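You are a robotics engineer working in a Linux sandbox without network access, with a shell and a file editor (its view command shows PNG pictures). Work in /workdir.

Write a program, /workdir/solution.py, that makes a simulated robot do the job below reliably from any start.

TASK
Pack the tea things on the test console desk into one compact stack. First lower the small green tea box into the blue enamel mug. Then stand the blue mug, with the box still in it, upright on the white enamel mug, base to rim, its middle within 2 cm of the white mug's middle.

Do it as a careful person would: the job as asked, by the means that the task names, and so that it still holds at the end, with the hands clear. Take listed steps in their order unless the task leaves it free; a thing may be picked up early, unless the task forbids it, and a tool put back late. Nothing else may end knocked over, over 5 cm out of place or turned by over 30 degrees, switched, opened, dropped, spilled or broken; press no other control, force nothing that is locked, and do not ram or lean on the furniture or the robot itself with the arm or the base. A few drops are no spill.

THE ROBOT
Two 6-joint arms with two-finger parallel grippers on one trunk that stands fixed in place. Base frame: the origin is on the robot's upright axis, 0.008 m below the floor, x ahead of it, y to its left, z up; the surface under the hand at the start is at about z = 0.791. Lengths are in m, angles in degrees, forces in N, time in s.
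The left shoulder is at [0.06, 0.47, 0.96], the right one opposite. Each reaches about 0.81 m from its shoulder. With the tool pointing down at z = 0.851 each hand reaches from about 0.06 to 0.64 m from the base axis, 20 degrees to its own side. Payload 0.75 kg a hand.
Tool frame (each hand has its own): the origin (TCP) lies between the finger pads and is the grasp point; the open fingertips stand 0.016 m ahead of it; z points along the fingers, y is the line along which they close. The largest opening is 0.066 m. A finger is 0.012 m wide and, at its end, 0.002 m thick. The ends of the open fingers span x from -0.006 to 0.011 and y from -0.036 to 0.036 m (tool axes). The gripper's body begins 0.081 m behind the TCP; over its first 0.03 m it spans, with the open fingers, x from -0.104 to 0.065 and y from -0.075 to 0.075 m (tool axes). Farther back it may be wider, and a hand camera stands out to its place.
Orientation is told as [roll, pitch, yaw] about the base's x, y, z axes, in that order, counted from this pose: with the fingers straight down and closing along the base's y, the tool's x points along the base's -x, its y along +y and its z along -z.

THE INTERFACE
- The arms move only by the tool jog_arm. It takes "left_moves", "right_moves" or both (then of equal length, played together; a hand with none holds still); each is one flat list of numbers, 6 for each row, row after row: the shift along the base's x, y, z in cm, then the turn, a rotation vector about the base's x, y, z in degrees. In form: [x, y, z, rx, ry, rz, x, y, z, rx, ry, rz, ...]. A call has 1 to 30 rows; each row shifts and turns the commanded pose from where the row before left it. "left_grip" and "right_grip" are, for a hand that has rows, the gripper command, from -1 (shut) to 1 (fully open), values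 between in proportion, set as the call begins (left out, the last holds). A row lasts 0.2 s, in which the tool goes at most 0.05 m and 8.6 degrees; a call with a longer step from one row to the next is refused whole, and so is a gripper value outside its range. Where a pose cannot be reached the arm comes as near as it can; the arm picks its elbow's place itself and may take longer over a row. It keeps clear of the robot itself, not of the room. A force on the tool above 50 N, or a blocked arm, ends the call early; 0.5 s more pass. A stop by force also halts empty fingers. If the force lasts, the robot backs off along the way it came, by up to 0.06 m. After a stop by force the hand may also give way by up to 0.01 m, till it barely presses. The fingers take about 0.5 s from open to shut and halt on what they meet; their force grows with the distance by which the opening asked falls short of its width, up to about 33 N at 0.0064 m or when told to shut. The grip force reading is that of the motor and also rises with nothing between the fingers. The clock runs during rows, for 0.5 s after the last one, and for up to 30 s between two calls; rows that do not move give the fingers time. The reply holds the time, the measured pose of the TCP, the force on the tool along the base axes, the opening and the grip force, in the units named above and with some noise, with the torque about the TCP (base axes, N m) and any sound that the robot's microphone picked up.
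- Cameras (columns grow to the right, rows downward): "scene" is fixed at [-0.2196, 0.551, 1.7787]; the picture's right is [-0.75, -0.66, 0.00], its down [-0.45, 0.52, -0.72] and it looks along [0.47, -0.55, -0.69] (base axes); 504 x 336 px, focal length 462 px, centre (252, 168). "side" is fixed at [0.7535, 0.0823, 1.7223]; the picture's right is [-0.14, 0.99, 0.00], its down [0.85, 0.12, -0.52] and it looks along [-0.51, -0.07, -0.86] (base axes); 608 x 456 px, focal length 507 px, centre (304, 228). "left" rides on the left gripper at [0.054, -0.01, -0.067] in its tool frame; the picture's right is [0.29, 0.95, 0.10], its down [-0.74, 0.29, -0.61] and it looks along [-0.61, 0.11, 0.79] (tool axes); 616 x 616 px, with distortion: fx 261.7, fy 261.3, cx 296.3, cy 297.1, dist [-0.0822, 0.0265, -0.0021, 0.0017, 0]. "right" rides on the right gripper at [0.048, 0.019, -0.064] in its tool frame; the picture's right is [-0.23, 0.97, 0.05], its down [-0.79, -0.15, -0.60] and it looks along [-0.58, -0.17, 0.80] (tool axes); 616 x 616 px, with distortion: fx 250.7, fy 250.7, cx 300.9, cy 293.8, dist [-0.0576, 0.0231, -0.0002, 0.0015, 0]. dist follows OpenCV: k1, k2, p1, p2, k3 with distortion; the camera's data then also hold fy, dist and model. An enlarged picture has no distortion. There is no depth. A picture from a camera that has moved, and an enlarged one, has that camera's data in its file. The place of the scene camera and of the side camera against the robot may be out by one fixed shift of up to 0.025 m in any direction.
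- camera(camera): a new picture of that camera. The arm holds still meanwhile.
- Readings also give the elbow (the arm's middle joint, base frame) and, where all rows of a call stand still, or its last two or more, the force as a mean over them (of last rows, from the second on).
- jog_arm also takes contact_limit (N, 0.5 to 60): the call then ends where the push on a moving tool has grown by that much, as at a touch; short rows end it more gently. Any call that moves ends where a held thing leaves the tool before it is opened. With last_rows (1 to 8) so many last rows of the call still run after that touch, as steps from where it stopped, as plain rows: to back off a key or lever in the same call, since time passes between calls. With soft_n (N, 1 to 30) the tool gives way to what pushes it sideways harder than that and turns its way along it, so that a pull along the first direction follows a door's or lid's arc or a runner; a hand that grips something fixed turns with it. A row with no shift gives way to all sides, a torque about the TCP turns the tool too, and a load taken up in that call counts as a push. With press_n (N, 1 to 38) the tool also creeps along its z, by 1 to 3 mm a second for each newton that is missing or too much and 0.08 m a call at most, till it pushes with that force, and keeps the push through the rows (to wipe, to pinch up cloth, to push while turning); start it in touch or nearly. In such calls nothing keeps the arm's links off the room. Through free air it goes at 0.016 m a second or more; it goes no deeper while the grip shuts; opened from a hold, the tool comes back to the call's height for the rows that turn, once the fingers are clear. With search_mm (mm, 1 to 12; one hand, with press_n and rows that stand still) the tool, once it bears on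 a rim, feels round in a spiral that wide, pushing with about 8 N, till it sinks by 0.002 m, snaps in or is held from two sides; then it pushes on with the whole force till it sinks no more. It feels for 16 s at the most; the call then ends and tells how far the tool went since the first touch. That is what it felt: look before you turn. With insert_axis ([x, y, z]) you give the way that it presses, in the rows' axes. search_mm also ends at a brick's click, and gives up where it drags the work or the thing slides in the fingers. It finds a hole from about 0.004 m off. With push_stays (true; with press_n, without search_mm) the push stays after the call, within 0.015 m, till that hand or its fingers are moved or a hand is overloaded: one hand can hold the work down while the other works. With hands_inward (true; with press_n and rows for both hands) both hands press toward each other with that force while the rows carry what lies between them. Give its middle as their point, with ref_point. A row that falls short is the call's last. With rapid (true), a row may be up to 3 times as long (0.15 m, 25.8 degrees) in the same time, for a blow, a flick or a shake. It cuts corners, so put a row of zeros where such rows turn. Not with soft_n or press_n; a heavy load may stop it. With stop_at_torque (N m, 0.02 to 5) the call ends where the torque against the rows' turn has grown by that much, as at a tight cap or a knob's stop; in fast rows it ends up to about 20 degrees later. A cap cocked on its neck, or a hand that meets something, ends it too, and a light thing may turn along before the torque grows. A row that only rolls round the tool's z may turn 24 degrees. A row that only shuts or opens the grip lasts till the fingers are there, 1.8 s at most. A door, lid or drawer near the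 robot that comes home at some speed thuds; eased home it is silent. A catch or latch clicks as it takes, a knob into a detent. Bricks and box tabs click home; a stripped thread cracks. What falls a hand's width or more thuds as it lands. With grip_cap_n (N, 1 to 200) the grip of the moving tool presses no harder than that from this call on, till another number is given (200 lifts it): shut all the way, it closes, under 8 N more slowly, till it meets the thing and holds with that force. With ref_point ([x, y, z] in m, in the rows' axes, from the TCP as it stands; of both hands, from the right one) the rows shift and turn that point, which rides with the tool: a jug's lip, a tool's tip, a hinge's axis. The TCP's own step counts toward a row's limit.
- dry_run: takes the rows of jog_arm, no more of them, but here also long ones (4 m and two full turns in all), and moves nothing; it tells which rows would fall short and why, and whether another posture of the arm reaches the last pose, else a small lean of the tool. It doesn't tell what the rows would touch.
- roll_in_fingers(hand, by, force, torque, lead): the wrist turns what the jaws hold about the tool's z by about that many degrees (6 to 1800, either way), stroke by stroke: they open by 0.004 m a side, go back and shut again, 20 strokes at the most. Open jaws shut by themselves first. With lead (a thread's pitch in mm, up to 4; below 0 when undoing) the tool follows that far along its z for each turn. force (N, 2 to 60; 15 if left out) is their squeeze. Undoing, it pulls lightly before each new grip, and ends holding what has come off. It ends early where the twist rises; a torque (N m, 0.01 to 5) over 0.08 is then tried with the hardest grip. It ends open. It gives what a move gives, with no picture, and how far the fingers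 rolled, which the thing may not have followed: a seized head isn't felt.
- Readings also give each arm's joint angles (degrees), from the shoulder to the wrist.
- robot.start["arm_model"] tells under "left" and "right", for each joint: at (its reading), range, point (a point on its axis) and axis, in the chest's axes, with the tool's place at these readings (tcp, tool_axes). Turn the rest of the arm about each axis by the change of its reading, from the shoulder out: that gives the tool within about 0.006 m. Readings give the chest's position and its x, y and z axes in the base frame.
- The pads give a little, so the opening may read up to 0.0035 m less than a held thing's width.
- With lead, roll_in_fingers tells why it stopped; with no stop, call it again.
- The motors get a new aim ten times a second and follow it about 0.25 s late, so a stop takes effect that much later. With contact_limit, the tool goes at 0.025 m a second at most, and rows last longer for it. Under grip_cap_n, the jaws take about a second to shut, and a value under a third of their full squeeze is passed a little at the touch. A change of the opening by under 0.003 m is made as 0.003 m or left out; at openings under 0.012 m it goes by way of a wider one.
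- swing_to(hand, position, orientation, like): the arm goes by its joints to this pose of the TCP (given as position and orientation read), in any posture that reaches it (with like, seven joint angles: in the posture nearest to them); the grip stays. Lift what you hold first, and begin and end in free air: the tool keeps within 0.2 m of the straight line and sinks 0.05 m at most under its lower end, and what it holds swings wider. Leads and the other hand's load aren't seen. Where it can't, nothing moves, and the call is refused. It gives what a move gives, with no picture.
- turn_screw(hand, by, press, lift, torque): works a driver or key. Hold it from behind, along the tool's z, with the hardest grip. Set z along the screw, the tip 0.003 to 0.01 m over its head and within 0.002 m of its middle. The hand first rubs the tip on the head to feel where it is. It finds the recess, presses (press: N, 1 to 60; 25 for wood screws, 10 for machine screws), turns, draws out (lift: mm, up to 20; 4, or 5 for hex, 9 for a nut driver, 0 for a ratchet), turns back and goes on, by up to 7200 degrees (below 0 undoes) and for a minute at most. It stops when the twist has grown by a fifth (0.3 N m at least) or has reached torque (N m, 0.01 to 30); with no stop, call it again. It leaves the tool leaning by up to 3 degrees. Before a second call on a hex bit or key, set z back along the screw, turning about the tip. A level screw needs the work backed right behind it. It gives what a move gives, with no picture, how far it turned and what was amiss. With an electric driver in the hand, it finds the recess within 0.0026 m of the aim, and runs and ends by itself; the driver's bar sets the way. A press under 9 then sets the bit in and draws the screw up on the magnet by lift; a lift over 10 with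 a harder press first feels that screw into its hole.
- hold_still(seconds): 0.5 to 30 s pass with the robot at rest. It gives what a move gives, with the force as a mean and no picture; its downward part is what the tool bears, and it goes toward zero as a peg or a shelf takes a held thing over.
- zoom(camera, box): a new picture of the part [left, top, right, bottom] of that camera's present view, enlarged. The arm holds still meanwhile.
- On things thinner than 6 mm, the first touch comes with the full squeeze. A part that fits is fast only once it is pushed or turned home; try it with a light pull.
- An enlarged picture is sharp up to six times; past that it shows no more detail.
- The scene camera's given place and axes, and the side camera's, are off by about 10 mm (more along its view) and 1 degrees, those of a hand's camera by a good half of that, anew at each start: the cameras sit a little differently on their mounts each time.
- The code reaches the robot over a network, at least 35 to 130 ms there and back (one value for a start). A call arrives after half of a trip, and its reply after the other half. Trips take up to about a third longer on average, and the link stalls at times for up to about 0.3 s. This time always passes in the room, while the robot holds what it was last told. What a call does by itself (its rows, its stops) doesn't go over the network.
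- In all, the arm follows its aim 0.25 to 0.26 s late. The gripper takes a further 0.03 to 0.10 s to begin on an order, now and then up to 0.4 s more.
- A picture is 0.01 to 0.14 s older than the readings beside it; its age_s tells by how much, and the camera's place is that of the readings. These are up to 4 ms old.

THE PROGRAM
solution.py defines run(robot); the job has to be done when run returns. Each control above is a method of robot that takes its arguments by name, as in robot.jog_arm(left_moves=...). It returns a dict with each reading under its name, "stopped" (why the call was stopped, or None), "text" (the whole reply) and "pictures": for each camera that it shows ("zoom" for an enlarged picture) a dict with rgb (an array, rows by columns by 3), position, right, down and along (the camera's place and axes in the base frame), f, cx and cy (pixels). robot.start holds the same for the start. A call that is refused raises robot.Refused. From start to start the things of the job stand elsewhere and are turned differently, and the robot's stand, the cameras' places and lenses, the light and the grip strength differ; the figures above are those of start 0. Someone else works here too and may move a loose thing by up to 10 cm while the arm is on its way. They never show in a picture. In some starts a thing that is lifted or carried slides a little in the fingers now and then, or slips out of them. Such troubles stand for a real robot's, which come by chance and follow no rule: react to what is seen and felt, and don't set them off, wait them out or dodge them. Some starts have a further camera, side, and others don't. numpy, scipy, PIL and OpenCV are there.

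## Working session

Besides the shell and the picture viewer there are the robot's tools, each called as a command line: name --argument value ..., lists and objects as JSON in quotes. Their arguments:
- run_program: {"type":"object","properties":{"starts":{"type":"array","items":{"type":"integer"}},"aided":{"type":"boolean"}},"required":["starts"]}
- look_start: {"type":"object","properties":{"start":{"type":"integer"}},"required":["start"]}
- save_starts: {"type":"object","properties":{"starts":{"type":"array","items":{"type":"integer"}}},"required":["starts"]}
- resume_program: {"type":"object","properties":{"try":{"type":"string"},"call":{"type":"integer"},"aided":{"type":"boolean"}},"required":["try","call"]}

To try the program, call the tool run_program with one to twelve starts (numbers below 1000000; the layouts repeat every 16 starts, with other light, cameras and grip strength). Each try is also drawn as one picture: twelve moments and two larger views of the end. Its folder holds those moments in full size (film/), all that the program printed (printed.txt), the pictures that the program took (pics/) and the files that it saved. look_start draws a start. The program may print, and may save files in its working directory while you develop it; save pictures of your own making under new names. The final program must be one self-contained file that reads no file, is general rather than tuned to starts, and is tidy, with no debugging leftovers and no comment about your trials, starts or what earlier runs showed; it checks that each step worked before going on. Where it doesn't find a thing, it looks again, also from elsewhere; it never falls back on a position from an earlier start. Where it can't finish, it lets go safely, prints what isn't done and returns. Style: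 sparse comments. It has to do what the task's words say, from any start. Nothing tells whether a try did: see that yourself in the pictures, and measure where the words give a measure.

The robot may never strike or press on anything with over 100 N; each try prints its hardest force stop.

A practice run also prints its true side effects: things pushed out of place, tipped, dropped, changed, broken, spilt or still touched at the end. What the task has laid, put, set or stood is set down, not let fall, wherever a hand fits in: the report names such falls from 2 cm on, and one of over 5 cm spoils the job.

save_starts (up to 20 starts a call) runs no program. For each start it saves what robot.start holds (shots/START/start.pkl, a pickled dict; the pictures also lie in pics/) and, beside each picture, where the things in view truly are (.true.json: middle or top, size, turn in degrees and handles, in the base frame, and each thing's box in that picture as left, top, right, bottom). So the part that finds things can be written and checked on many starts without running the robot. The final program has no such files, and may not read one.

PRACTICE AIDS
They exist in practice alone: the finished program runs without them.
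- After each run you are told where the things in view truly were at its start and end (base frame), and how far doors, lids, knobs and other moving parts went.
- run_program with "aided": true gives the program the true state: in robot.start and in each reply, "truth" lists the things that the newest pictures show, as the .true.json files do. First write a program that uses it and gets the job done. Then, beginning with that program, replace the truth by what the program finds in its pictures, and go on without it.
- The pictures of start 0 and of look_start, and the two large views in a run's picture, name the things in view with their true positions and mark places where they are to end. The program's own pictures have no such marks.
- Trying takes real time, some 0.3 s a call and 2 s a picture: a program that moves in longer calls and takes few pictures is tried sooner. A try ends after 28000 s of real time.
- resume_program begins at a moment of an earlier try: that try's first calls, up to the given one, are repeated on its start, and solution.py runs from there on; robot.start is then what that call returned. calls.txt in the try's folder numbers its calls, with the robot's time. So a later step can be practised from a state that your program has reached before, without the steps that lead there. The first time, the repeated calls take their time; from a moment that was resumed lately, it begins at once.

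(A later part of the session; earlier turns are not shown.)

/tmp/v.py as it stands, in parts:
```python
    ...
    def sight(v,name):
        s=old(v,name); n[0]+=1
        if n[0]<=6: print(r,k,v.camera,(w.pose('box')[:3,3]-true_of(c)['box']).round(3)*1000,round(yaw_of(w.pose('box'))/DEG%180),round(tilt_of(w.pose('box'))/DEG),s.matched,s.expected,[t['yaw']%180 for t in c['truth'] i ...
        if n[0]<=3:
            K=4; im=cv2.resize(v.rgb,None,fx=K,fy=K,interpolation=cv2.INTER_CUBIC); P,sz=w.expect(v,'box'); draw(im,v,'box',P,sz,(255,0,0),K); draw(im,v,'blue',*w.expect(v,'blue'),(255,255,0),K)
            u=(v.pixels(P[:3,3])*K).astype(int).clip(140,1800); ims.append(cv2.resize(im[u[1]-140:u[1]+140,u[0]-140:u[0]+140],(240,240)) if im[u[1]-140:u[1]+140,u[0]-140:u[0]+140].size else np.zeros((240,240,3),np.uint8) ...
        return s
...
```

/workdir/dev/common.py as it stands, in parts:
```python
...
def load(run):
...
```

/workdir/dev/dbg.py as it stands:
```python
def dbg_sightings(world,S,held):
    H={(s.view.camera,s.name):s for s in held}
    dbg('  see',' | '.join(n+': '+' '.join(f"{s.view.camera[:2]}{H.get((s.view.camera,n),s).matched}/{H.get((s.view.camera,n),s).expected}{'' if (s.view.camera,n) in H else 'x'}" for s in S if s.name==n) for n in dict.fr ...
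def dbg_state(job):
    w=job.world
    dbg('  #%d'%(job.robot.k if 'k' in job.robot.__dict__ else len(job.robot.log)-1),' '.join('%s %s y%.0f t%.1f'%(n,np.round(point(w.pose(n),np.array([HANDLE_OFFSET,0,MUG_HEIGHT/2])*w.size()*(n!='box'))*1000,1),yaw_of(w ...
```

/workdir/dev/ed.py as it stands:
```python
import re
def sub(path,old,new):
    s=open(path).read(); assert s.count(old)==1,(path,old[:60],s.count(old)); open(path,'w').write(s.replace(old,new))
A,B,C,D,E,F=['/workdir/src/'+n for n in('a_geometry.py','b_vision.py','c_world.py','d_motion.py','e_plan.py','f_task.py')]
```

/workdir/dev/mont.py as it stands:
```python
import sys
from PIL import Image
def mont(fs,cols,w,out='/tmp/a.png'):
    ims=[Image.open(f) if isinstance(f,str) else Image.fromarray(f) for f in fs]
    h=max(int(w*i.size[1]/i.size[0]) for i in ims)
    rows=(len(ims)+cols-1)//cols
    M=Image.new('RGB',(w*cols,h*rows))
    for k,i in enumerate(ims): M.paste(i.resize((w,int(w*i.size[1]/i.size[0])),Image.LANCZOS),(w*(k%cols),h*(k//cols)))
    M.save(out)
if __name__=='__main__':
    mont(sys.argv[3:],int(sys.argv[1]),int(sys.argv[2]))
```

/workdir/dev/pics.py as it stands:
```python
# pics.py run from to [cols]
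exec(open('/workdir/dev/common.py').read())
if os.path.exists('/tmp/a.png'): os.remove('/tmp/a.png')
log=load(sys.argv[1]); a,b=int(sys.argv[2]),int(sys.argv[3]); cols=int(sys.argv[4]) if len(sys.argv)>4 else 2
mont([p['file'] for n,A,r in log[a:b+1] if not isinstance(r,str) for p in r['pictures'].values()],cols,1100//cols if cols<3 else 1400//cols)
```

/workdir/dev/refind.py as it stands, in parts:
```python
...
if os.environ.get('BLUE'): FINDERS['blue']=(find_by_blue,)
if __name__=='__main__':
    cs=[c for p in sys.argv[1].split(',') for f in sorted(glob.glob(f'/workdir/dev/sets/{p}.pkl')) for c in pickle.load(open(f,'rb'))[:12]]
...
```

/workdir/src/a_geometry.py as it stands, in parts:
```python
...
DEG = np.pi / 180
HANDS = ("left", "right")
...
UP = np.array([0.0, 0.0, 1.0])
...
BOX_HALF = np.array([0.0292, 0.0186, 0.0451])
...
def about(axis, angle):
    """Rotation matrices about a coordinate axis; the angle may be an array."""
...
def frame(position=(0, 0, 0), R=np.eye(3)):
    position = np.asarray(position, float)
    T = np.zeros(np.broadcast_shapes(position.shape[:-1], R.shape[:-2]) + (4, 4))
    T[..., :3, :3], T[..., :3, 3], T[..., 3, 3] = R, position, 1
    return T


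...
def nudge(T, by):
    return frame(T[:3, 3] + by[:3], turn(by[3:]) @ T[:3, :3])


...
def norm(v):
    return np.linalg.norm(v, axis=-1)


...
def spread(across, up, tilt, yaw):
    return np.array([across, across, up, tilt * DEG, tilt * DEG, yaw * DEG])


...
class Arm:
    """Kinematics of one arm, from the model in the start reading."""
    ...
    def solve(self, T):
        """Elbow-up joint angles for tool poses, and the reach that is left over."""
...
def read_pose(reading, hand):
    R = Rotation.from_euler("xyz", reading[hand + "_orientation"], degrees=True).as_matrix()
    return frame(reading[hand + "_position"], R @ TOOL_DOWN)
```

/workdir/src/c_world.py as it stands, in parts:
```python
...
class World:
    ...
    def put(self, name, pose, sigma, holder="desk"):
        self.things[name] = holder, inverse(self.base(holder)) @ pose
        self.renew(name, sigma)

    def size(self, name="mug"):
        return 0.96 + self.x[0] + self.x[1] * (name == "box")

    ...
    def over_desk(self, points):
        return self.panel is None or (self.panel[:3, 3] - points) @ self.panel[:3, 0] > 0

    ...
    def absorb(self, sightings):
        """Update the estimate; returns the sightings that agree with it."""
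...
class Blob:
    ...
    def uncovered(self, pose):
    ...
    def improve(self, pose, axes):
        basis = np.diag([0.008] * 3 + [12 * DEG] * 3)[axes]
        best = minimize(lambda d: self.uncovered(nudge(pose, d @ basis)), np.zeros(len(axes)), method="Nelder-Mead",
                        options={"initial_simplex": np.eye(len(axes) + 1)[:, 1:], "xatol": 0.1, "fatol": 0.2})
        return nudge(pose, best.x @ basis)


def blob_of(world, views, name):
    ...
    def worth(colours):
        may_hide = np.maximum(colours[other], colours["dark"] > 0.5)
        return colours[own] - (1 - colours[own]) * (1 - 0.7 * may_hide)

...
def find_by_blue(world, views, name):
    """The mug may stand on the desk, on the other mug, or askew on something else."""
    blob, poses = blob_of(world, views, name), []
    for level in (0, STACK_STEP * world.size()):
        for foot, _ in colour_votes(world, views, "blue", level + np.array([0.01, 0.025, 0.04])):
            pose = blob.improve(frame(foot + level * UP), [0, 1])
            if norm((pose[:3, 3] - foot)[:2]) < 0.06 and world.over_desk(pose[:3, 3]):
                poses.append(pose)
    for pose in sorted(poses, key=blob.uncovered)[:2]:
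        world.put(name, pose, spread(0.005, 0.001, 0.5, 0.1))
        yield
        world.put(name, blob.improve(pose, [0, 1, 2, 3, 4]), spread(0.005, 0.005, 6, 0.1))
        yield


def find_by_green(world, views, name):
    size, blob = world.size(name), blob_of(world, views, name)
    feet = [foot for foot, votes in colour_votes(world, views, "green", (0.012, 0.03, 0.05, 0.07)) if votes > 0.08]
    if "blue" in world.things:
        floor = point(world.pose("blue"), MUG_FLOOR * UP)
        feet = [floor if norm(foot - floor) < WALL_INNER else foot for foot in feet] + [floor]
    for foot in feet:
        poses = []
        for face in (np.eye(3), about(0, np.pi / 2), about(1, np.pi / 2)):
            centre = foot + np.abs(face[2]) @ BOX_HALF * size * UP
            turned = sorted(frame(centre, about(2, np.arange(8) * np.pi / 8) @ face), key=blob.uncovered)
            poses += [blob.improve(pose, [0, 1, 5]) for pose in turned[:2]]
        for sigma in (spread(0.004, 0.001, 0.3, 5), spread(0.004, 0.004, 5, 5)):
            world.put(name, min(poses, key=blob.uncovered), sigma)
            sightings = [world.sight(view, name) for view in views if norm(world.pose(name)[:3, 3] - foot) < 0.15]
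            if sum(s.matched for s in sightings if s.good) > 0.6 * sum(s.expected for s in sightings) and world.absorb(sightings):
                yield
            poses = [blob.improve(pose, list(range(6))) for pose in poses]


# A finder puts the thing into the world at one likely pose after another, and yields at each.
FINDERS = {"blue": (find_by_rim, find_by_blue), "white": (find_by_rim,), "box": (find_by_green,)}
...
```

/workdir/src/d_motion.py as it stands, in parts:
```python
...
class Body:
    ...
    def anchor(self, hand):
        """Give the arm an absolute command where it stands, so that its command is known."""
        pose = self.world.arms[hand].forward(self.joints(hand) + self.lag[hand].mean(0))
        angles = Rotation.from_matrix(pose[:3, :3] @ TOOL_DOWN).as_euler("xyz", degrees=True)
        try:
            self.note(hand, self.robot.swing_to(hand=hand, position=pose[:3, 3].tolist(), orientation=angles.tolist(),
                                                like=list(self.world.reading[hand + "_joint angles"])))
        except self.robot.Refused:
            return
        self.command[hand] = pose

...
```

View /tmp/a.png

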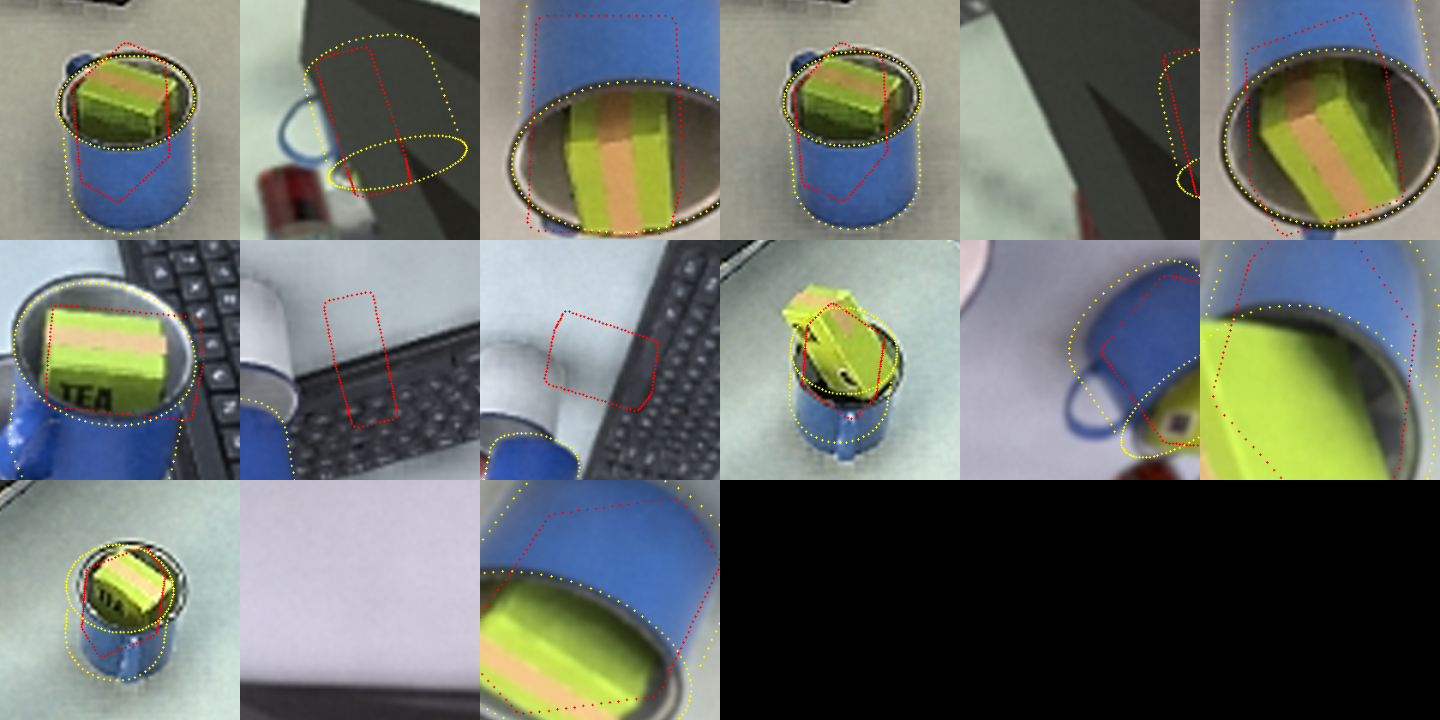

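```bash
cd /workdir && cat > /tmp/e5.py <<'EOF'
exec(open('/workdir/dev/ed.py').read())
sub(C,'''        may_hide = np.maximum(colours[other], colours["dark"] > 0.5)
        return colours[own] - (1 - colours[own]) * (1 - 0.7 * may_hide)''','''        may_hide = np.maximum(0.95 * colours[other], 0.65 * (colours["dark"] > 0.5))
        return colours[own] - (1 - colours[own]) * (1 - may_hide)''')
s=open(C).read(); i=s.index('    for foot in feet:\n        poses = []'); j=s.index('# A finder puts')
s=s[:i]+'''    for foot, face in itertools.product(feet, (np.eye(3), about(0, np.pi / 2), about(1, np.pi / 2))):
        centre = foot + np.abs(face[2]) @ BOX_HALF * size * UP
        turned = sorted(frame(centre, about(2, np.arange(8) * np.pi / 8) @ face), key=blob.uncovered)
        poses += [blob.improve(pose, [0, 1, 5]) for pose in turned[:2]]

    def fit(pose):
        world.put(name, pose, sigma)
        sightings = [world.sight(view, name) for view in views]
        return sum(s.matched for s in sightings if s.good) / (1 + sum(s.expected for s in sightings)), sightings

    for sigma in (spread(0.004, 0.001, 0.3, 5), spread(0.004, 0.004, 5, 5)):
        poses = sorted((pose for pose in poses if world.over_desk(pose[:3, 3])), key=blob.uncovered)[:6]
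        if poses:
            share, sightings = fit(max(poses[:4], key=lambda pose: fit(pose)[0]))
            if share > 0.6 and world.absorb(sightings):
                yield
        poses = [blob.improve(pose, list(range(6))) for pose in poses]


'''+s[j:]
open(C,'w').write(s)
sub(C,"size, blob = world.size(name), blob_of(world, views, name)","size, blob, poses = world.size(name), blob_of(world, views, name), []")
sub(C,'''            pose = blob.improve(frame(foot + level * UP), [0, 1])
            if norm((pose[:3, 3] - foot)[:2]) < 0.06 and world.over_desk(pose[:3, 3]):
                poses.append(pose)
    for pose in sorted(poses, key=blob.uncovered)[:2]:''','''            poses.append(blob.improve(frame(foot + level * UP), [0, 1]))
    for pose in sorted((pose for pose in poses if world.over_desk(pose[:3, 3])), key=blob.uncovered)[:2]:''')
sub(C,'''        best = minimize(lambda d: self.uncovered(nudge(pose, d @ basis)), np.zeros(len(axes)), method="Nelder-Mead",
                        options={''','''        best = minimize(lambda d: self.uncovered(nudge(pose, d @ basis)), np.zeros(len(axes)), method="Nelder-Mead",
                        bounds=[(-6, 6)], options={''')
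EOF
python3 /tmp/e5.py && export BLUE=1 OMP_NUM_THREADS=1; time python3 dev/refind.py '011*,012_start18,012_start23,013_start17,013_start2[0237],014*'
```

```text
13 bad of 140
012/18 #294 3v blue:blue [  6 -15   5] t0 box:green [ 0 -1  0] t90 2s
012/18 #302 3v blue:blue [  6 -14   5] t0 box:green [ 0 -1  0] t90 2s
012/18 #306 3v blue:blue [  5 -13   5] t0 box:green [ 0 -1  0] t90 2s
012/18 #310 3v blue:blue [  4 -16   5] t0 box:green [ 0 -1  0] t90 2s
014/28 #152 3v blue:blue [ 1 -1  0] t0 box:green [  9 -12 -11] t58 2s
014/28 #171 3v blue:blue [-1 20  0] t0 box:green [ 18  10 -20] t9 3s
014/28 #179 3v blue:blue [183 493  72] t0 box:green [ 23 -27 -24] t131 2s
014/29 #71 3v blue:blue [  39 -581   71] t0 0s
014/31 #162 3v blue:blue [ 22 -10   0] t0 0s
014/31 #267 3v blue:blue [-9  8  0] t0 box:green [-8  3 -4] t39 3s
014/31 #360 3v blue:blue [-2 -3  0] t0 box:None 3s
014/31 #368 3v blue:blue [-4 -7  0] t0 box:None 3s
014/32 #170 3v blue:blue [300 458  80] t0 0s
real	1m38.969s
user	3m14.793s
sys	0m0.834s
```

```bash
cd /workdir && cat dev/calls.py; python3 dev/calls.py 014_start31 114 136 left; sed -n '/#113/,/#146/p' runs/014_start31/dbg.txt | grep see | cut -c1-150; sed -n '/#237/,/#275/p' runs/014_start31/dbg.txt | cut -c1-150; python3 dev/pics.py 014_start31 116 138 3
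```

```text
exec(open('/workdir/dev/common.py').read())
log=load(sys.argv[1]); a,b=int(sys.argv[2]),int(sys.argv[3]); h=sys.argv[4]
for k in range(a,min(b+1,len(log))):
    n,A,r=log[k]
    if isinstance(r,str): print(k,r); continue
    if n in('zoom','camera'): continue
    print(k,n,len(A.get(h+'_moves',[]))//6,np.array(r[h+'_position'])*1000,r[h+'_contact_force'],r[h+'_gripper_width'],r[h+'_grip_force'],np.delete(r[h+'_joint angles'],2),r['text'].split('\n')[0][:160] if 'all rows' not in r['text'][:30] else '')
if len(sys.argv)>5: print(log[int(sys.argv[5])][2]['text'])
114 jog_arm 30 [317.2 165.  894.9] [3.1, -1.7, 5.6] 0.0322 7.5 [ 50.5  16.5 100.6  -1.5  65.9  12.2] time: 149.7
115 jog_arm 2 [317.2 165.  894.7] [1.9, -1.1, 6.4] 0.0322 7.8 [ 50.5  16.5 100.6  -1.5  65.9  12.2] time: 150.7
119 jog_arm 5 [331.7 192.6 872.1] [9.7, -10.6, -3.8] 0.0322 7.5 [ 46.2  15.6 106.8  -1.4  58.4  14.1] time: 153.6
120 jog_arm 3 [330.7 193.  871.1] [10.9, -12.8, -3.7] 0.0322 8.0 [ 46.1  15.4 107.4  -1.1  57.9  14.1] time: 154.9
121 jog_arm 3 [328.1 194.2 868.2] [6.6, -8.1, 1.4] 0.0322 7.9 [ 46.1  15.4 108.   -0.7  57.3  13.8] time: 156.1
122 jog_arm 3 [326.5 195.9 865.8] [6.5, -7.2, 1.1] 0.0322 7.7 [ 46.1  15.4 108.6  -0.7  57.   14.3] time: 157.3
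123 jog_arm 3 [325.7 196.1 864.3] [6.8, -8.1, -0.5] 0.0322 7.7 [ 46.1  15.4 109.   -0.4  56.6  13.7] time: 158.5
127 jog_arm 4 [326.4 197.7 828.5] [2.6, -1.9, 7.0] 0.0325 7.8 [ 46.   19.4 111.1  -1.   50.4  14.1] time: 160.8
128 jog_arm 3 [334.7 188.9 837. ] [-3.0, 0.5, -9.2] 0.0322 8.3 [ 46.   19.  109.6  -0.9  50.   14. ] time: 162.1
129 jog_arm 3 [328.  193.5 829.9] [1.7, -1.6, 7.1] 0.0322 7.7 [ 46.   19.3 111.   -0.3  49.6  14. ] time: 163.3
130 jog_arm 3 [331.6 190.2 830.7] [-10.1, 8.9, 2.7] 0.0322 7.9 [ 46.   19.6 110.1  -0.4  49.6  13.5] time: 164.5
131 jog_arm 3 [330.8 191.7 831.4] [10.0, -11.6, -6.3] 0.0322 8.0 [ 46.   19.3 110.5  -0.5  49.5  13.5] time: 165.7
135 jog_arm 19 [309.2 201.  777.2] [2.5, -4.6, 6.3] 0.0325 7.7 [ 51.2  18.3 135.2 -71.9   7.9  88.5] time: 170.9
  see box: sc18/18 ri62/81 le93/102 | blue: sc0/109x ri12/121x le9/55x
  see blue: sc88/97 ri106/117 le44/44
  see box: sc34/34 ri64/82 le95/102 | blue: sc91/104 ri96/108 le48/52
  see box: sc0/31x ri0/58x le44/97x
  see box: sc15/15x ri63/71 le94/98
  see box: sc11/31x ri0/43x le0/98x
  see box: sc42/57x ri31/52x le29/70x
  see box: sc39/53x ri0/47x le0/102x
  see box: sc35/36x ri0/51x le28/73x
  see box: sc36/46x ri0/41x le17/82x
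  see box: sc36/36x ri0/41x le38/65x
  #237 blue [313.6 202.3 743.6] y-27 t0.6 box [306.4 228.7 861. ] y-15 t10.2 white [293.7 -49.4 744.6] y-162 t0.0 s0.904
place err [  5.8  19.8 109.2   9.9  -2.6  -2.6] 0.0325
  see box: sc24/26 ri82/85 le44/48 | blue: sc72/87 ri88/113 le29/29
  #245 blue [313.9 203.6 743.5] y-22 t0.5 box [307.2 221.7 837.2] y-11 t6.6 white [293.7 -49.4 744.5] y-162 t0.0 s0.904
place err [ 6.8 12.7 85.4  5.9 -2.6 -4.2] 0.0325
  see box: sc29/36 ri55/86x le62/87
  #253 blue [313.9 203.7 743.3] y-22 t0.5 box [303.7 218.4 804.8] y-7 t7.2 white [293.7 -49.3 744.3] y-162 t0.0 s0.904
final err [ 3.3  9.4 53.2  4.7 -5.   0.5] 0.0085
  see box: sc14/38x ri0/37x le0/102x
  see box: sc28/39x ri32/53x le46/99x
LOST ['box']
  #257 blue [313.9 203.7 743.3] y-22 t0.5 box [301.8 213.4 763.6] y-6 t3.5 white [293.7 -49.3 744.3] y-162 t0.0 s0.904
final err [ 1.4  4.4 12.1  3.3 -0.7  1. ] 0.0085
route left 1 [ 18.  32.  39.  46.  67.  85. 108. 129. 146. 158. 161. 164. 160. 155.]
  see blue: sc91/112x ri72/95 le60/94 | box: sc18/61x ri14/65x le29/79x
  see box: sc24/58x ri17/39x le39/68x
LOST ['box']
  #266 blue [314.9 203.6 743.7] y-21 t0.1 white [293.9 -48.8 744.4] y-162 t0.0 s0.903
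  see box: sc47/96x ri71/71 le101/102
  #273 blue [315.6 203.9 743.9] y-21 t0.1 box [293.1 208.5 795.1] y180 t142.3 white [294.5 -48.4 744.7] y-162 t0.0 s0.902
relay 15.918079109836944 18.139416114004515 [  27.1 -131.3  -47.5   46.3   21.3 -144.8]
plan box left False 17 0.1
route left 1 [148. 150. 152. 149. 141. 133. 131. 117. 100.  82.  64.  49.  35.  26.]
  see 
  #280 blue [315.6 203.9 743.9] y-21 t0.1 box [293.1 208.5 795.1] y180 t142.3 white [294.5 -48.4 744.7] y-162 t0.0 s0.902
  see box: sc75/85x ri66/68 le96/100
  #283 blue [316.1 203.6 744.8] y-22 t0.2 box [294.9 207.9 795.1] y180 t142.1 white [294.7 -48.2 745.6] y-162 t0.0 s0.900
pick err [-15.6   0.9  66.4  -2.    0.2  -0.2]
  see box: sc82/84x ri52/52 le95/98
  #291 blue [316.1 203.5 744.8] y-22 t0.2 box [295.1 208.  795.4] y-180 t142.1 white [294.6 -48.2 745.6] y-162 t0.0 s0.900
pick err [-6.5 -2.2 31.6 -0.3  0.  -0. ]
  see box: sc63/76x ri41/41 le97/98
  #297 blue [316.2 203.5 744.8] y-22 t0.2 box [295.3 208.1 795.5] y-180 t142.1 white [294.6 -48.1 745.5] y-162 t0.0 s0.900
pick err [-0.9 -0.  -0.5 -0.1 -0.  -0.3]
pick end [ 0.2 -0.5  0.2  0.1 -0.1 -0.1]
width 0.0322 0.0337 8.1
  see box: sc85/86 ri75/79 le92/98
  #306 blue [316.4 203.8 744.9] y-22 t0.2 box [292.2 212.4 827.5] y178 t38.1 white [294.2 -48.2 745.4] y-162 t0.0 s0.900
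held [-1.1 -0.7 -0.  -0.1  0.5  0.6] [-1.2  0.8 -0.4] 0.0322
route left 1 [-5. 49. 91. 87. 95. 89. 76. 69.]
  see box: sc55/55x ri70/86 le90/97 | blue: sc97/109x ri110/134 le60/72
  #311 blue [317.2 204.1 744.8] y-20 t0.1 box [299.2 208.5 867.8] y-171 t2.1 white [294.2 -48.1 745.7] y-162 t0.0 s0.899
place err [ -4.5  -0.6 114.6   1.4   1.5  -0.3] 0.0322
  see box: sc61/62x ri67/86 le93/99 | blue: sc86/102x ri90/107 le68/76
  #317 blue [317.2 203.6 744.7] y-22 t0.2 box [302.7 208.6 841.7] y-170 t0.1 white [294.2 -48.1 745.7] y-162 t0.0 s0.899
place err [-1.2 -0.5 88.6 -0.2 -0.1  2.3] 0.0322
  see box: sc40/41x ri59/66 le91/97
  #323 blue [317.2 203.6 744.7] y-22 t0.2 box [302.6 209.6 807.3] y-172 t0.6 white [294.2 -48.  745.6] y-162 t0.0 s0.899
final err [-1.3  0.6 54.3  0.4 -0.   0.5] -0.0008
  see box: sc0/1x ri21/21 le39/44
  #327 blue [317.3 203.6 744.3] y-22 t0.2 box [303.1 210.1 753.1] y-173 t1.3 white [294.2 -48.  745.3] y-162 t0.0 s0.899
final err [-0.9  1.   0.4 -1.3 -0.7 -0.2] -0.0008
route left 1 [ 22.  41.  53.  61.  78. 112. 119. 124. 134. 151. 162. 165. 162. 156.]
  see blue: sc95/112x ri106/123 le98/107 | box: sc46/49x ri38/42 le51/54
  #334 blue [317.2 203.1 744.4] y-25 t0.2 box [303.3 208.7 752.9] y-173 t1.6 white [294.3 -47.9 745.4] y-162 t0.0 s0.899
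SHIFT ('move', 'blue', 'blue') [  1.8 -52.4   0.    0.    0.   -0.6]
plan blue left False 9 2.1
route left 1 [166. 170. 167. 159. 152. 147. 141. 130. 101.  85.  80.  60.  40.  27.]
  see 
  #337 blue [318.9 150.5 744.4] y-25 t0.2 box [305.1 156.3 752.9] y-174 t1.6 white [294.3 -47.9 745.4] y-162 t0.0 s0.899
  see blue: sc0/84x ri20/106x le15/88x | box: sc0/29x ri0/31x le0/63x
  see blue: sc0/83x ri25/113x le17/69x | box: sc0/43x ri19/33x le0/65x
LOST ['blue', 'box']
  #340 white [294.3 -47.9 745.4] y-162 t0.0 s0.899
SETBACK the blue mug is not where it was expected
route left 1 [ 48.  50.  61.  72.  75.  74.  84. 110. 134. 141. 148. 155. 157. 157.]
  see blue: sc51/134x ri0/0x
  #349 white [294.3 -47.9 745.4] y-162 t0.0 s0.899
  see blue: sc57/132x ri0/71x
  see box: ri68/102 le0/0x
  #358 box [ 703.9 -614.3  760.3] y71 t56.4 white [294.4 -48.  745.4] y-162 t0.0 s0.899
  see blue: sc50/134x ri0/0x le0/0x
  #366 box [ 703.9 -614.3  760.3] y71 t56.4 white [294.4 -48.  745.4] y-162 t0.0 s0.899
  see blue: sc53/133x le0/0x
  #373 box [ 703.9 -614.3  760.3] y71 t56.4 white [294.4 -48.  745.4] y-162 t0.0 s0.899
SETBACK the blue mug can't be seen
  see blue: sc57/132x ri0/0x
  #380 box [ 703.9 -614.3  760.3] y71 t56.4 white [294.4 -48.  745.4] y-162 t0.0 s0.899
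  see blue: sc55/132x ri0/69x
  #387 box [ 703.9 -614.3  760.3] y71 t56.4 white [294.4 -48.  745.3] y-162 t0.0 s0.899
  see blue: sc52/134x ri0/0x le0/0x
  #395 box [ 703.9 -614.3  760.3] y71 t56.4 white [294.4 -48.  745.3] y-162 t0.0 s0.899
  see blue: sc57/132x le0/0x
  #402 box [ 703.9 -614.3  760.3] y71 t56.4 white [294.4 -48.  745.3] y-162 t0.0 s0.899
SETBACK the blue mug can't be seen
  see blue: sc52/134x ri0/0x
  #409 box [ 703.9 -614.3  760.3] y71 t56.4 white [294.4 -48.  745.3] y-162 t0.0 s0.899
  see blue: sc52/134x ri0/69x
  #416 box [ 703.9 -614.3  760.3] y71 t56.4 white [294.4 -48.  745.3] y-162 t0.0 s0.899
  see blue: sc52/131x ri0/0x le0/0x
  #424 box [ 703.9 -614.3  760.3] y71 t56.4 white [294.4 -47.9 745.3] y-162 t0.0 s0.899
  see blue: sc59/132x le0/0x
  #431 box [ 703.9 -614.3  760.3] y71 t56.4 white [294.4 -47.9 745.3] y-162 t0.0 s0.899
SETBACK the blue mug can't be seen
real 867 cpu 80
```

View /tmp/a.png

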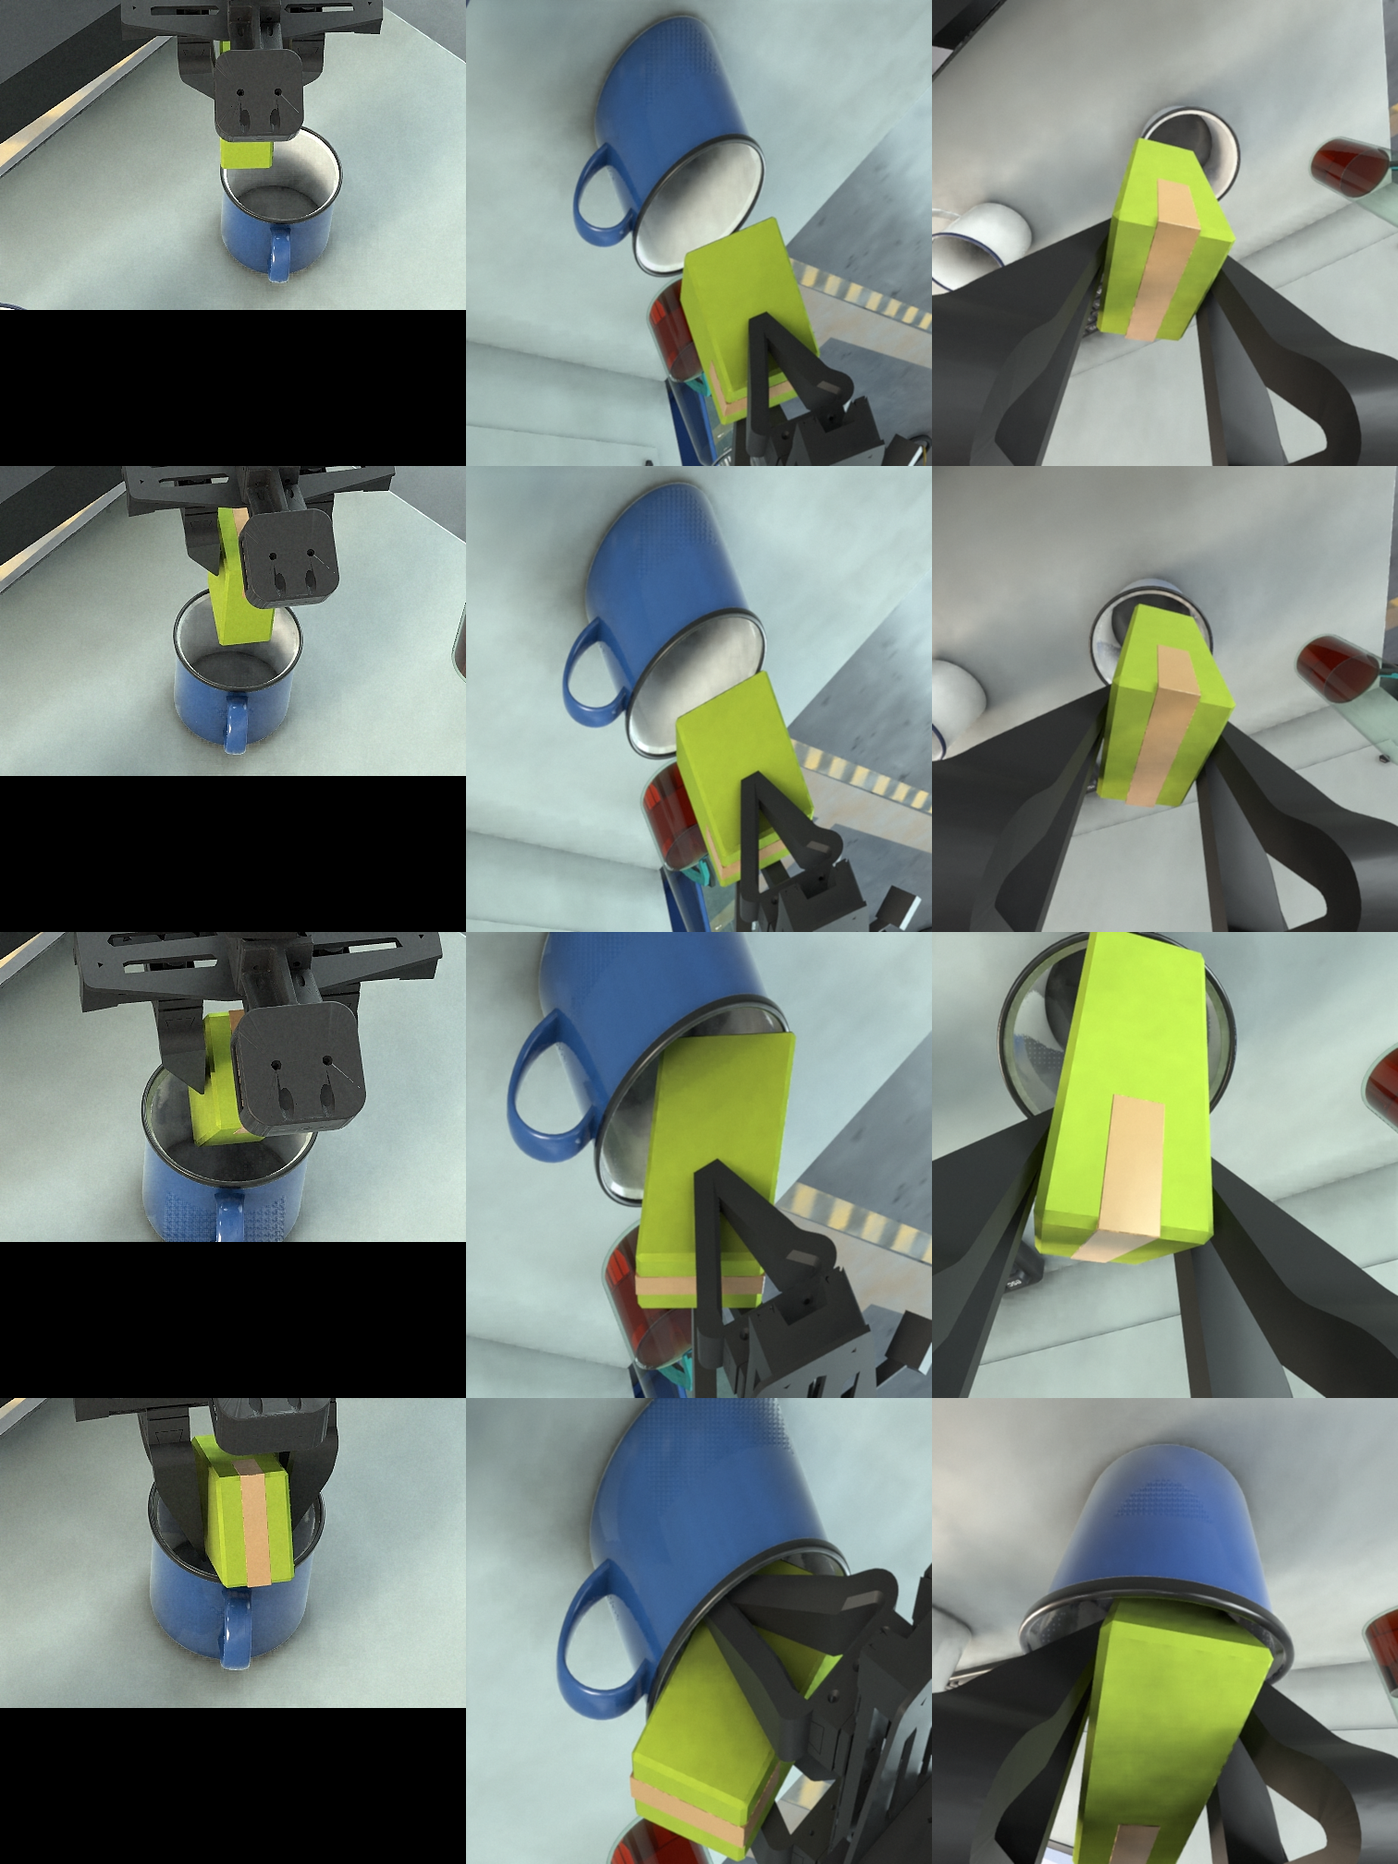

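```bash
cd /workdir && cat > dev/lag2.py <<'EOF'
exec(open('/workdir/dev/common.py').read())
def series(run_):
    log=pickle.load(open(f'/workdir/runs/{run_}/log.pkl','rb')); st=log[0][2]
    arms={h:Arm(h,st) for h in HANDS}; cmd={h:read_pose(st,h) for h in HANDS}; out={h:[] for h in HANDS}; prev={h:arms[h].solve(cmd[h])[0] for h in HANDS}
    for k,(n,A,r) in enumerate(log):
        if isinstance(r,str): continue
        if n=='swing_to':
            h=A['hand']; cmd[h]=read_pose({h+'_position':A['position'],h+'_orientation':A['orientation']},h)
        if n!='jog_arm': continue
        for h in HANDS:
            if h+'_moves' not in A: continue
            rows=np.reshape(A[h+'_moves'],(-1,6)); path=[cmd[h]]
            for row in rows: cmd[h]=nudge(cmd[h],np.r_[row[:3]/100,row[3:]*DEG]); path.append(cmd[h])
            q=arms[h].solve(read_pose(r,h))[0]
            if r['stopped']: cmd[h]=read_pose(r,h)
            else: out[h].append((k,arms[h].solve(np.array(path))[0]/DEG,prev[h]/DEG,q/DEG))
            prev[h]=q
    return out
if __name__=='__main__':
    if len(sys.argv)>2:
        for k,c,p,q in series(sys.argv[1])[sys.argv[2]]:
            if int(sys.argv[3])<=k<=int(sys.argv[4]): print(k,len(c)-1,'dq',(q-p).round(1),'lag',(c[-1]-q).round(1),'q',q.round().astype(int))
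    else:
        for f in sorted(glob.glob('/workdir/runs/01[0-9]_*')):
            r=os.path.basename(f); S=series(r); line=r.replace('_start','/')
            for h in HANDS:
                L=np.array([c[-1]-q for k,c,p,q in S[h]])
                if len(L)>12: line+=f" {h[0]} "+' '.join(f'{a:.1f}..{b:.1f}' for a,b in list(zip(np.percentile(L,3,0),np.percentile(L,97,0)))[:3])
            print(line)
EOF
OMP_NUM_THREADS=1 python3 dev/lag2.py;  OMP_NUM_THREADS=1 python3 dev/lag2.py 014_start31 left 85 132; OMP_NUM_THREADS=1 python3 dev/lag2.py 014_start31 left 233 255
```

```text
010/100 l -0.4..0.2 -2.7..0.6 -1.2..0.6 r -0.4..0.5 -3.3..-0.3 -0.8..0.5
010/101 r -0.7..0.2 -3.2..0.3 -0.8..0.0
010/102 l -0.4..0.4 -2.6..0.2 -1.2..0.3 r -0.3..0.3 -3.7..-0.1 -1.0..0.9
010/103 l -0.3..0.3 -2.6..0.3 -0.9..0.4 r -0.4..0.2 -3.4..-0.2 -1.3..0.6
010/104 l -0.7..0.2 -2.9..0.4 -1.3..0.6 r -0.2..0.5 -3.6..0.0 -1.1..0.3
010/105 r -0.2..0.4 -3.2..0.0 -1.2..0.6
010/106 l -0.2..0.4 -2.9..0.1 -1.1..0.2 r -0.2..0.4 -3.4..0.6 -0.8..0.3
010/107 l -0.2..0.4 -2.9..0.2 -1.1..0.5 r -0.5..0.6 -3.2..0.3 -1.0..0.6
010/108 l -0.3..1.1 -3.3..0.2 -0.9..0.5 r -0.4..0.2 -3.1..0.0 -1.0..0.5
010/109 l -0.9..1.1 -2.8..0.7 -1.1..0.6 r -0.5..0.3 -3.1..1.5 -1.3..1.4
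010/110 l -0.5..0.3 -2.9..0.2 -1.0..0.2 r -0.2..0.8 -3.0..0.1 -1.3..0.3
010/111 l -0.3..0.3 -2.8..0.1 -1.3..0.5
011/16 l -1.3..0.5 -3.1..1.7 -1.3..2.9 r -0.6..0.1 -2.9..1.2 -4.2..-0.1
011/18 l -0.4..0.3 -2.9..0.4 -0.8..0.3 r -0.2..0.2 -3.4..0.3 -1.1..0.1
011/21 l -0.3..0.5 -3.1..0.3 -2.2..0.6 r -0.8..0.2 -3.3..0.1 -1.1..0.1
011/26 l -0.7..0.7 -2.9..0.5 -0.9..0.5 r -0.1..0.8 -3.3..0.5 -0.9..3.1
012/18 l -1.0..0.5 -2.8..3.0 -3.5..2.7 r -0.3..0.5 -0.8..1.0 -0.6..0.4
012/19 l -0.4..2.2 -3.0..0.2 -0.6..1.5 r -0.9..0.4 -1.1..0.6 -1.2..0.0
012/23 l -0.4..0.2 -2.6..0.3 -2.7..0.1
012/30 l -0.5..0.7 -3.3..2.9 -1.1..0.7 r -0.6..0.2 -3.1..0.2 -1.3..0.2
013/17 l -4.2..0.7 -3.4..2.0 -5.7..0.5 r -0.2..0.5 -3.2..0.4 -1.5..0.2
013/20 l -0.2..0.4 -2.9..0.5 -1.5..0.4 r -0.6..0.1 -3.5..0.0 -0.9..0.3
013/22 l -0.2..0.4 -2.7..0.1 -1.1..0.3 r -0.3..0.1 -3.3..0.1 -0.6..0.3
013/23 l -1.4..1.6 -7.4..6.3 -9.7..8.4 r -0.5..0.3 -2.8..0.3 -1.3..1.3
013/25 l -0.4..0.4 -3.4..0.3 -1.3..0.8
013/27 l -0.2..0.3 -3.1..0.0 -0.7..0.3
014/24 l -0.3..0.4 -2.7..0.1 -1.0..0.4 r -0.4..0.6 -3.1..0.3 -1.1..0.5
014/28 l -0.5..0.6 -0.8..0.6 -1.4..0.1 r -0.5..0.5 -3.1..0.4 -1.2..0.2
014/29 l -0.3..0.7 -2.9..0.4 -1.1..0.2 r -0.8..0.2 -1.2..0.6 -1.2..0.2
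014/31 l -0.6..1.7 -3.0..1.8 -1.0..3.5 r -0.4..1.2 -1.0..0.9 -1.3..0.1
014/32 l -1.1..0.6 -2.9..1.1 -1.0..1.7 r -0.7..1.9 -4.2..5.3 -1.4..2.8
014/33 l -1.3..0.6 -3.1..0.8 -0.8..4.0 r -1.0..0.4 -3.9..-0.2 -1.6..1.0
014/34 l -0.2..0.6 -3.0..0.7 -1.1..0.5 r -0.1..0.6 -2.9..0.1 -1.0..0.5
014/35 l -0.4..0.6 -3.0..0.8 -1.4..0.2 r -1.6..0.5 -2.4..2.0 -0.8..1.7
86 30 dq [  5.3  78.6 -46.5  -2.   -4.  142.5] lag [ 0.3  0.6 -0.1 -0.3 -0.3  0.5] q [-41  35  80   0  64 138]
87 1 dq [ 0.  -0.   0.1 -0.  -0.2  0. ] lag [ 0.3  0.6 -0.2 -0.3 -0.1  0.5] q [-41  35  80   0  64 138]
94 5 dq [ 0.1  3.5  1.5 -0.3 -3.7  0.4] lag [ 0.1  0.8  0.4 -0.1 -0.2  0.3] q [-41  38  81   0  60 138]
95 3 dq [ 0.   0.8 -0.5 -0.   0.3  0. ] lag [-0.1  0.6  0.   0.1 -0.3  0. ] q [-41  39  81   0  60 138]
96 3 dq [-0.1 -0.   0.7  0.5 -0.6 -0.3] lag [-0.1  0.7  0.1 -0.1  0.1  0.2] q [-41  39  82   0  60 138]
97 3 dq [-0.1  0.  -0.4 -0.4  0.6  0.2] lag [-0.1  0.7 -0.2 -0.   0.   0.2] q [-41  39  81   0  60 138]
98 3 dq [ 0.1  0.2 -0.2 -0.1  0.1  0.4] lag [ 0.   0.6 -0.1  0.2 -0.4 -0.3] q [-41  39  81   0  60 139]
102 4 dq [-0.1  3.   0.6  0.5 -4.5 -1. ] lag [-0.1  0.9  0.2 -0.1 -0.1  0.3] q [-41  42  82   0  56 138]
103 3 dq [-0.   0.2 -0.   0.   0.1  0.2] lag [ 0.1  0.9  0.1 -0.3  0.2  0.6] q [-41  42  82   0  56 138]
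104 3 dq [ 0.  -0.   0.  -0.5  0.2  0.4] lag [ 0.1  0.9  0.1 -0.   0.2  0.5] q [-41  42  82   0  56 138]
105 3 dq [-0.   0.1  0.   0.  -0.   0.1] lag [0.1 0.9 0.  0.2 0.1 0.1] q [-41  43  82   0  56 138]
109 7 dq [ 0.  -0.   0.2  0.  -0.2  0. ] lag [ 0.1  0.9 -0.1  0.2  0.3  0.1] q [-41  43  82   0  56 138]
110 5 dq [-0.  -4.4 -1.1 -0.   5.3 -0. ] lag [ 0.2 -2.   0.   0.1 -0.   0.3] q [-41  38  81   0  61 138]
114 30 dq [  -9.2  -21.7   19.8    1.6    4.6 -150.7] lag [ 0.1 -0.6  3.1 -1.  -4.   0.6] q [-51  17 101   2  66 -12]
115 2 dq [ 0.  0.  0.  0. -0. -0.] lag [ 0.1 -0.6  3.  -1.  -3.9  0.6] q [-51  17 101   2  66 -12]
119 5 dq [ 4.4 -0.9  6.3 -0.2 -7.6 -1.8] lag [ 0.4 -2.4  2.9 -0.8 -4.   0.6] q [-46  16 107   1  58 -14]
120 3 dq [ 0.1 -0.2  0.5 -0.3 -0.6 -0.1] lag [ 0.4 -2.4  2.9 -1.  -4.   0.9] q [-46  15 107   1  58 -14]
121 3 dq [ 0.  -0.   0.7 -0.4 -0.4  0.4] lag [ 0.4 -1.2  2.8 -0.8 -3.9  0.7] q [-46  15 108   1  57 -14]
122 3 dq [-0.   0.   0.5  0.1 -0.3 -0.5] lag [ 0.3 -1.2  2.9 -0.9 -4.   1. ] q [-46  15 109   1  57 -14]
123 3 dq [ 0.   0.   0.3 -0.2 -0.4  0.6] lag [ 0.3 -1.4  2.8 -0.8 -4.   0.8] q [-46  15 109   0  57 -14]
127 4 dq [ 0.   4.   2.1  0.6 -6.1 -0.4] lag [ 0.4  0.2  2.5 -0.9 -4.   1. ] q [-46  19 111   1  50 -14]
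128 3 dq [ 0.  -0.4 -1.4 -0.1 -0.5  0.2] lag [ 0.3 -2.1  1.9 -1.3 -3.9  1. ] q [-46  19 110   1  50 -14]
129 3 dq [ 0.   0.3  1.3 -0.6 -0.4 -0. ] lag [ 0.3  0.4  2.5 -0.9 -3.9  1.1] q [-46  19 111   0  49 -14]
130 3 dq [ 0.   0.4 -0.8  0.  -0.1  0.5] lag [ 0.3 -0.   1.8 -0.6 -4.   0.6] q [-46  20 110   0  49 -14]
131 3 dq [ 0.  -0.3  0.3  0.1 -0.   0. ] lag [ 0.2 -2.1  2.9 -0.5 -4.1  0.4] q [-46  19 110   0  49 -14]
234 27 dq [ 27.1   3.3 -24.9 -76.4  71.4  85.8] lag [ 0.4 -0.9  3.  -0.2 -3.4  0.8] q [-37  40  77 -12 111 -30]
238 4 dq [ 1.5  1.9  2.7 -1.6 -4.6 -0.5] lag [ 0.4 -0.6  2.6 -0.4 -3.3  1. ] q [-36  42  80 -14 107 -31]
239 4 dq [ 0.1 -0.1 -0.  -0.5 -0.3  0.4] lag [ 0.4 -3.1  2.7 -0.4 -3.5  0.9] q [-36  42  79 -14 107 -30]
240 4 dq [ 0.1 -0.8  0.1 -0.5 -0.7  0.5] lag [ 0.3 -2.9  2.7 -0.2 -3.2  0.8] q [-36  41  80 -15 106 -30]
241 4 dq [-0.1 -0.  -0.1 -0.4 -0.1  0.3] lag [-0.  -3.1  2.2 -0.2 -3.4  0.9] q [-36  41  79 -15 106 -29]
242 4 dq [ 0.  -0.3  0.  -0.3 -0.3  0.5] lag [ 0.2 -3.   2.7 -0.3 -3.4  0.8] q [-36  41  80 -15 105 -29]
246 4 dq [ 1.9  2.   3.  -2.6 -5.4 -1.5] lag [ 0.1  0.3  2.5 -0.2 -3.9  1.5] q [-34  43  83 -18 100 -30]
247 4 dq [-0.5  0.8 -0.6 -0.1 -0.1  0.1] lag [-0.1 -0.   1.8 -0.5 -4.2  1.8] q [-34  43  82 -18 100 -30]
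248 4 dq [ 0.  -0.4  0.4 -0.5 -1.   1. ] lag [ 0.3 -2.6  2.7 -0.4 -3.4  1.2] q [-34  43  82 -19  99 -29]
249 3 dq [ 0.   0.7  0.5 -0.6  0.8  0.4] lag [ 0.4 -0.4  2.3 -0.2 -3.2  1.2] q [-34  44  83 -19 100 -29]
250 3 dq [ 0.2 -0.5 -0.4 -0.3 -0.6  0.4] lag [ 0.4 -2.8  1.7 -0.3 -3.4  1.2] q [-34  43  82 -20  99 -28]
254 10 dq [ 0.7  7.7 -3.4 -2.4 -0.7  2.7] lag [ 0.5  0.2  1.7 -0.1 -4.   2. ] q [-33  51  79 -22  98 -26]
```

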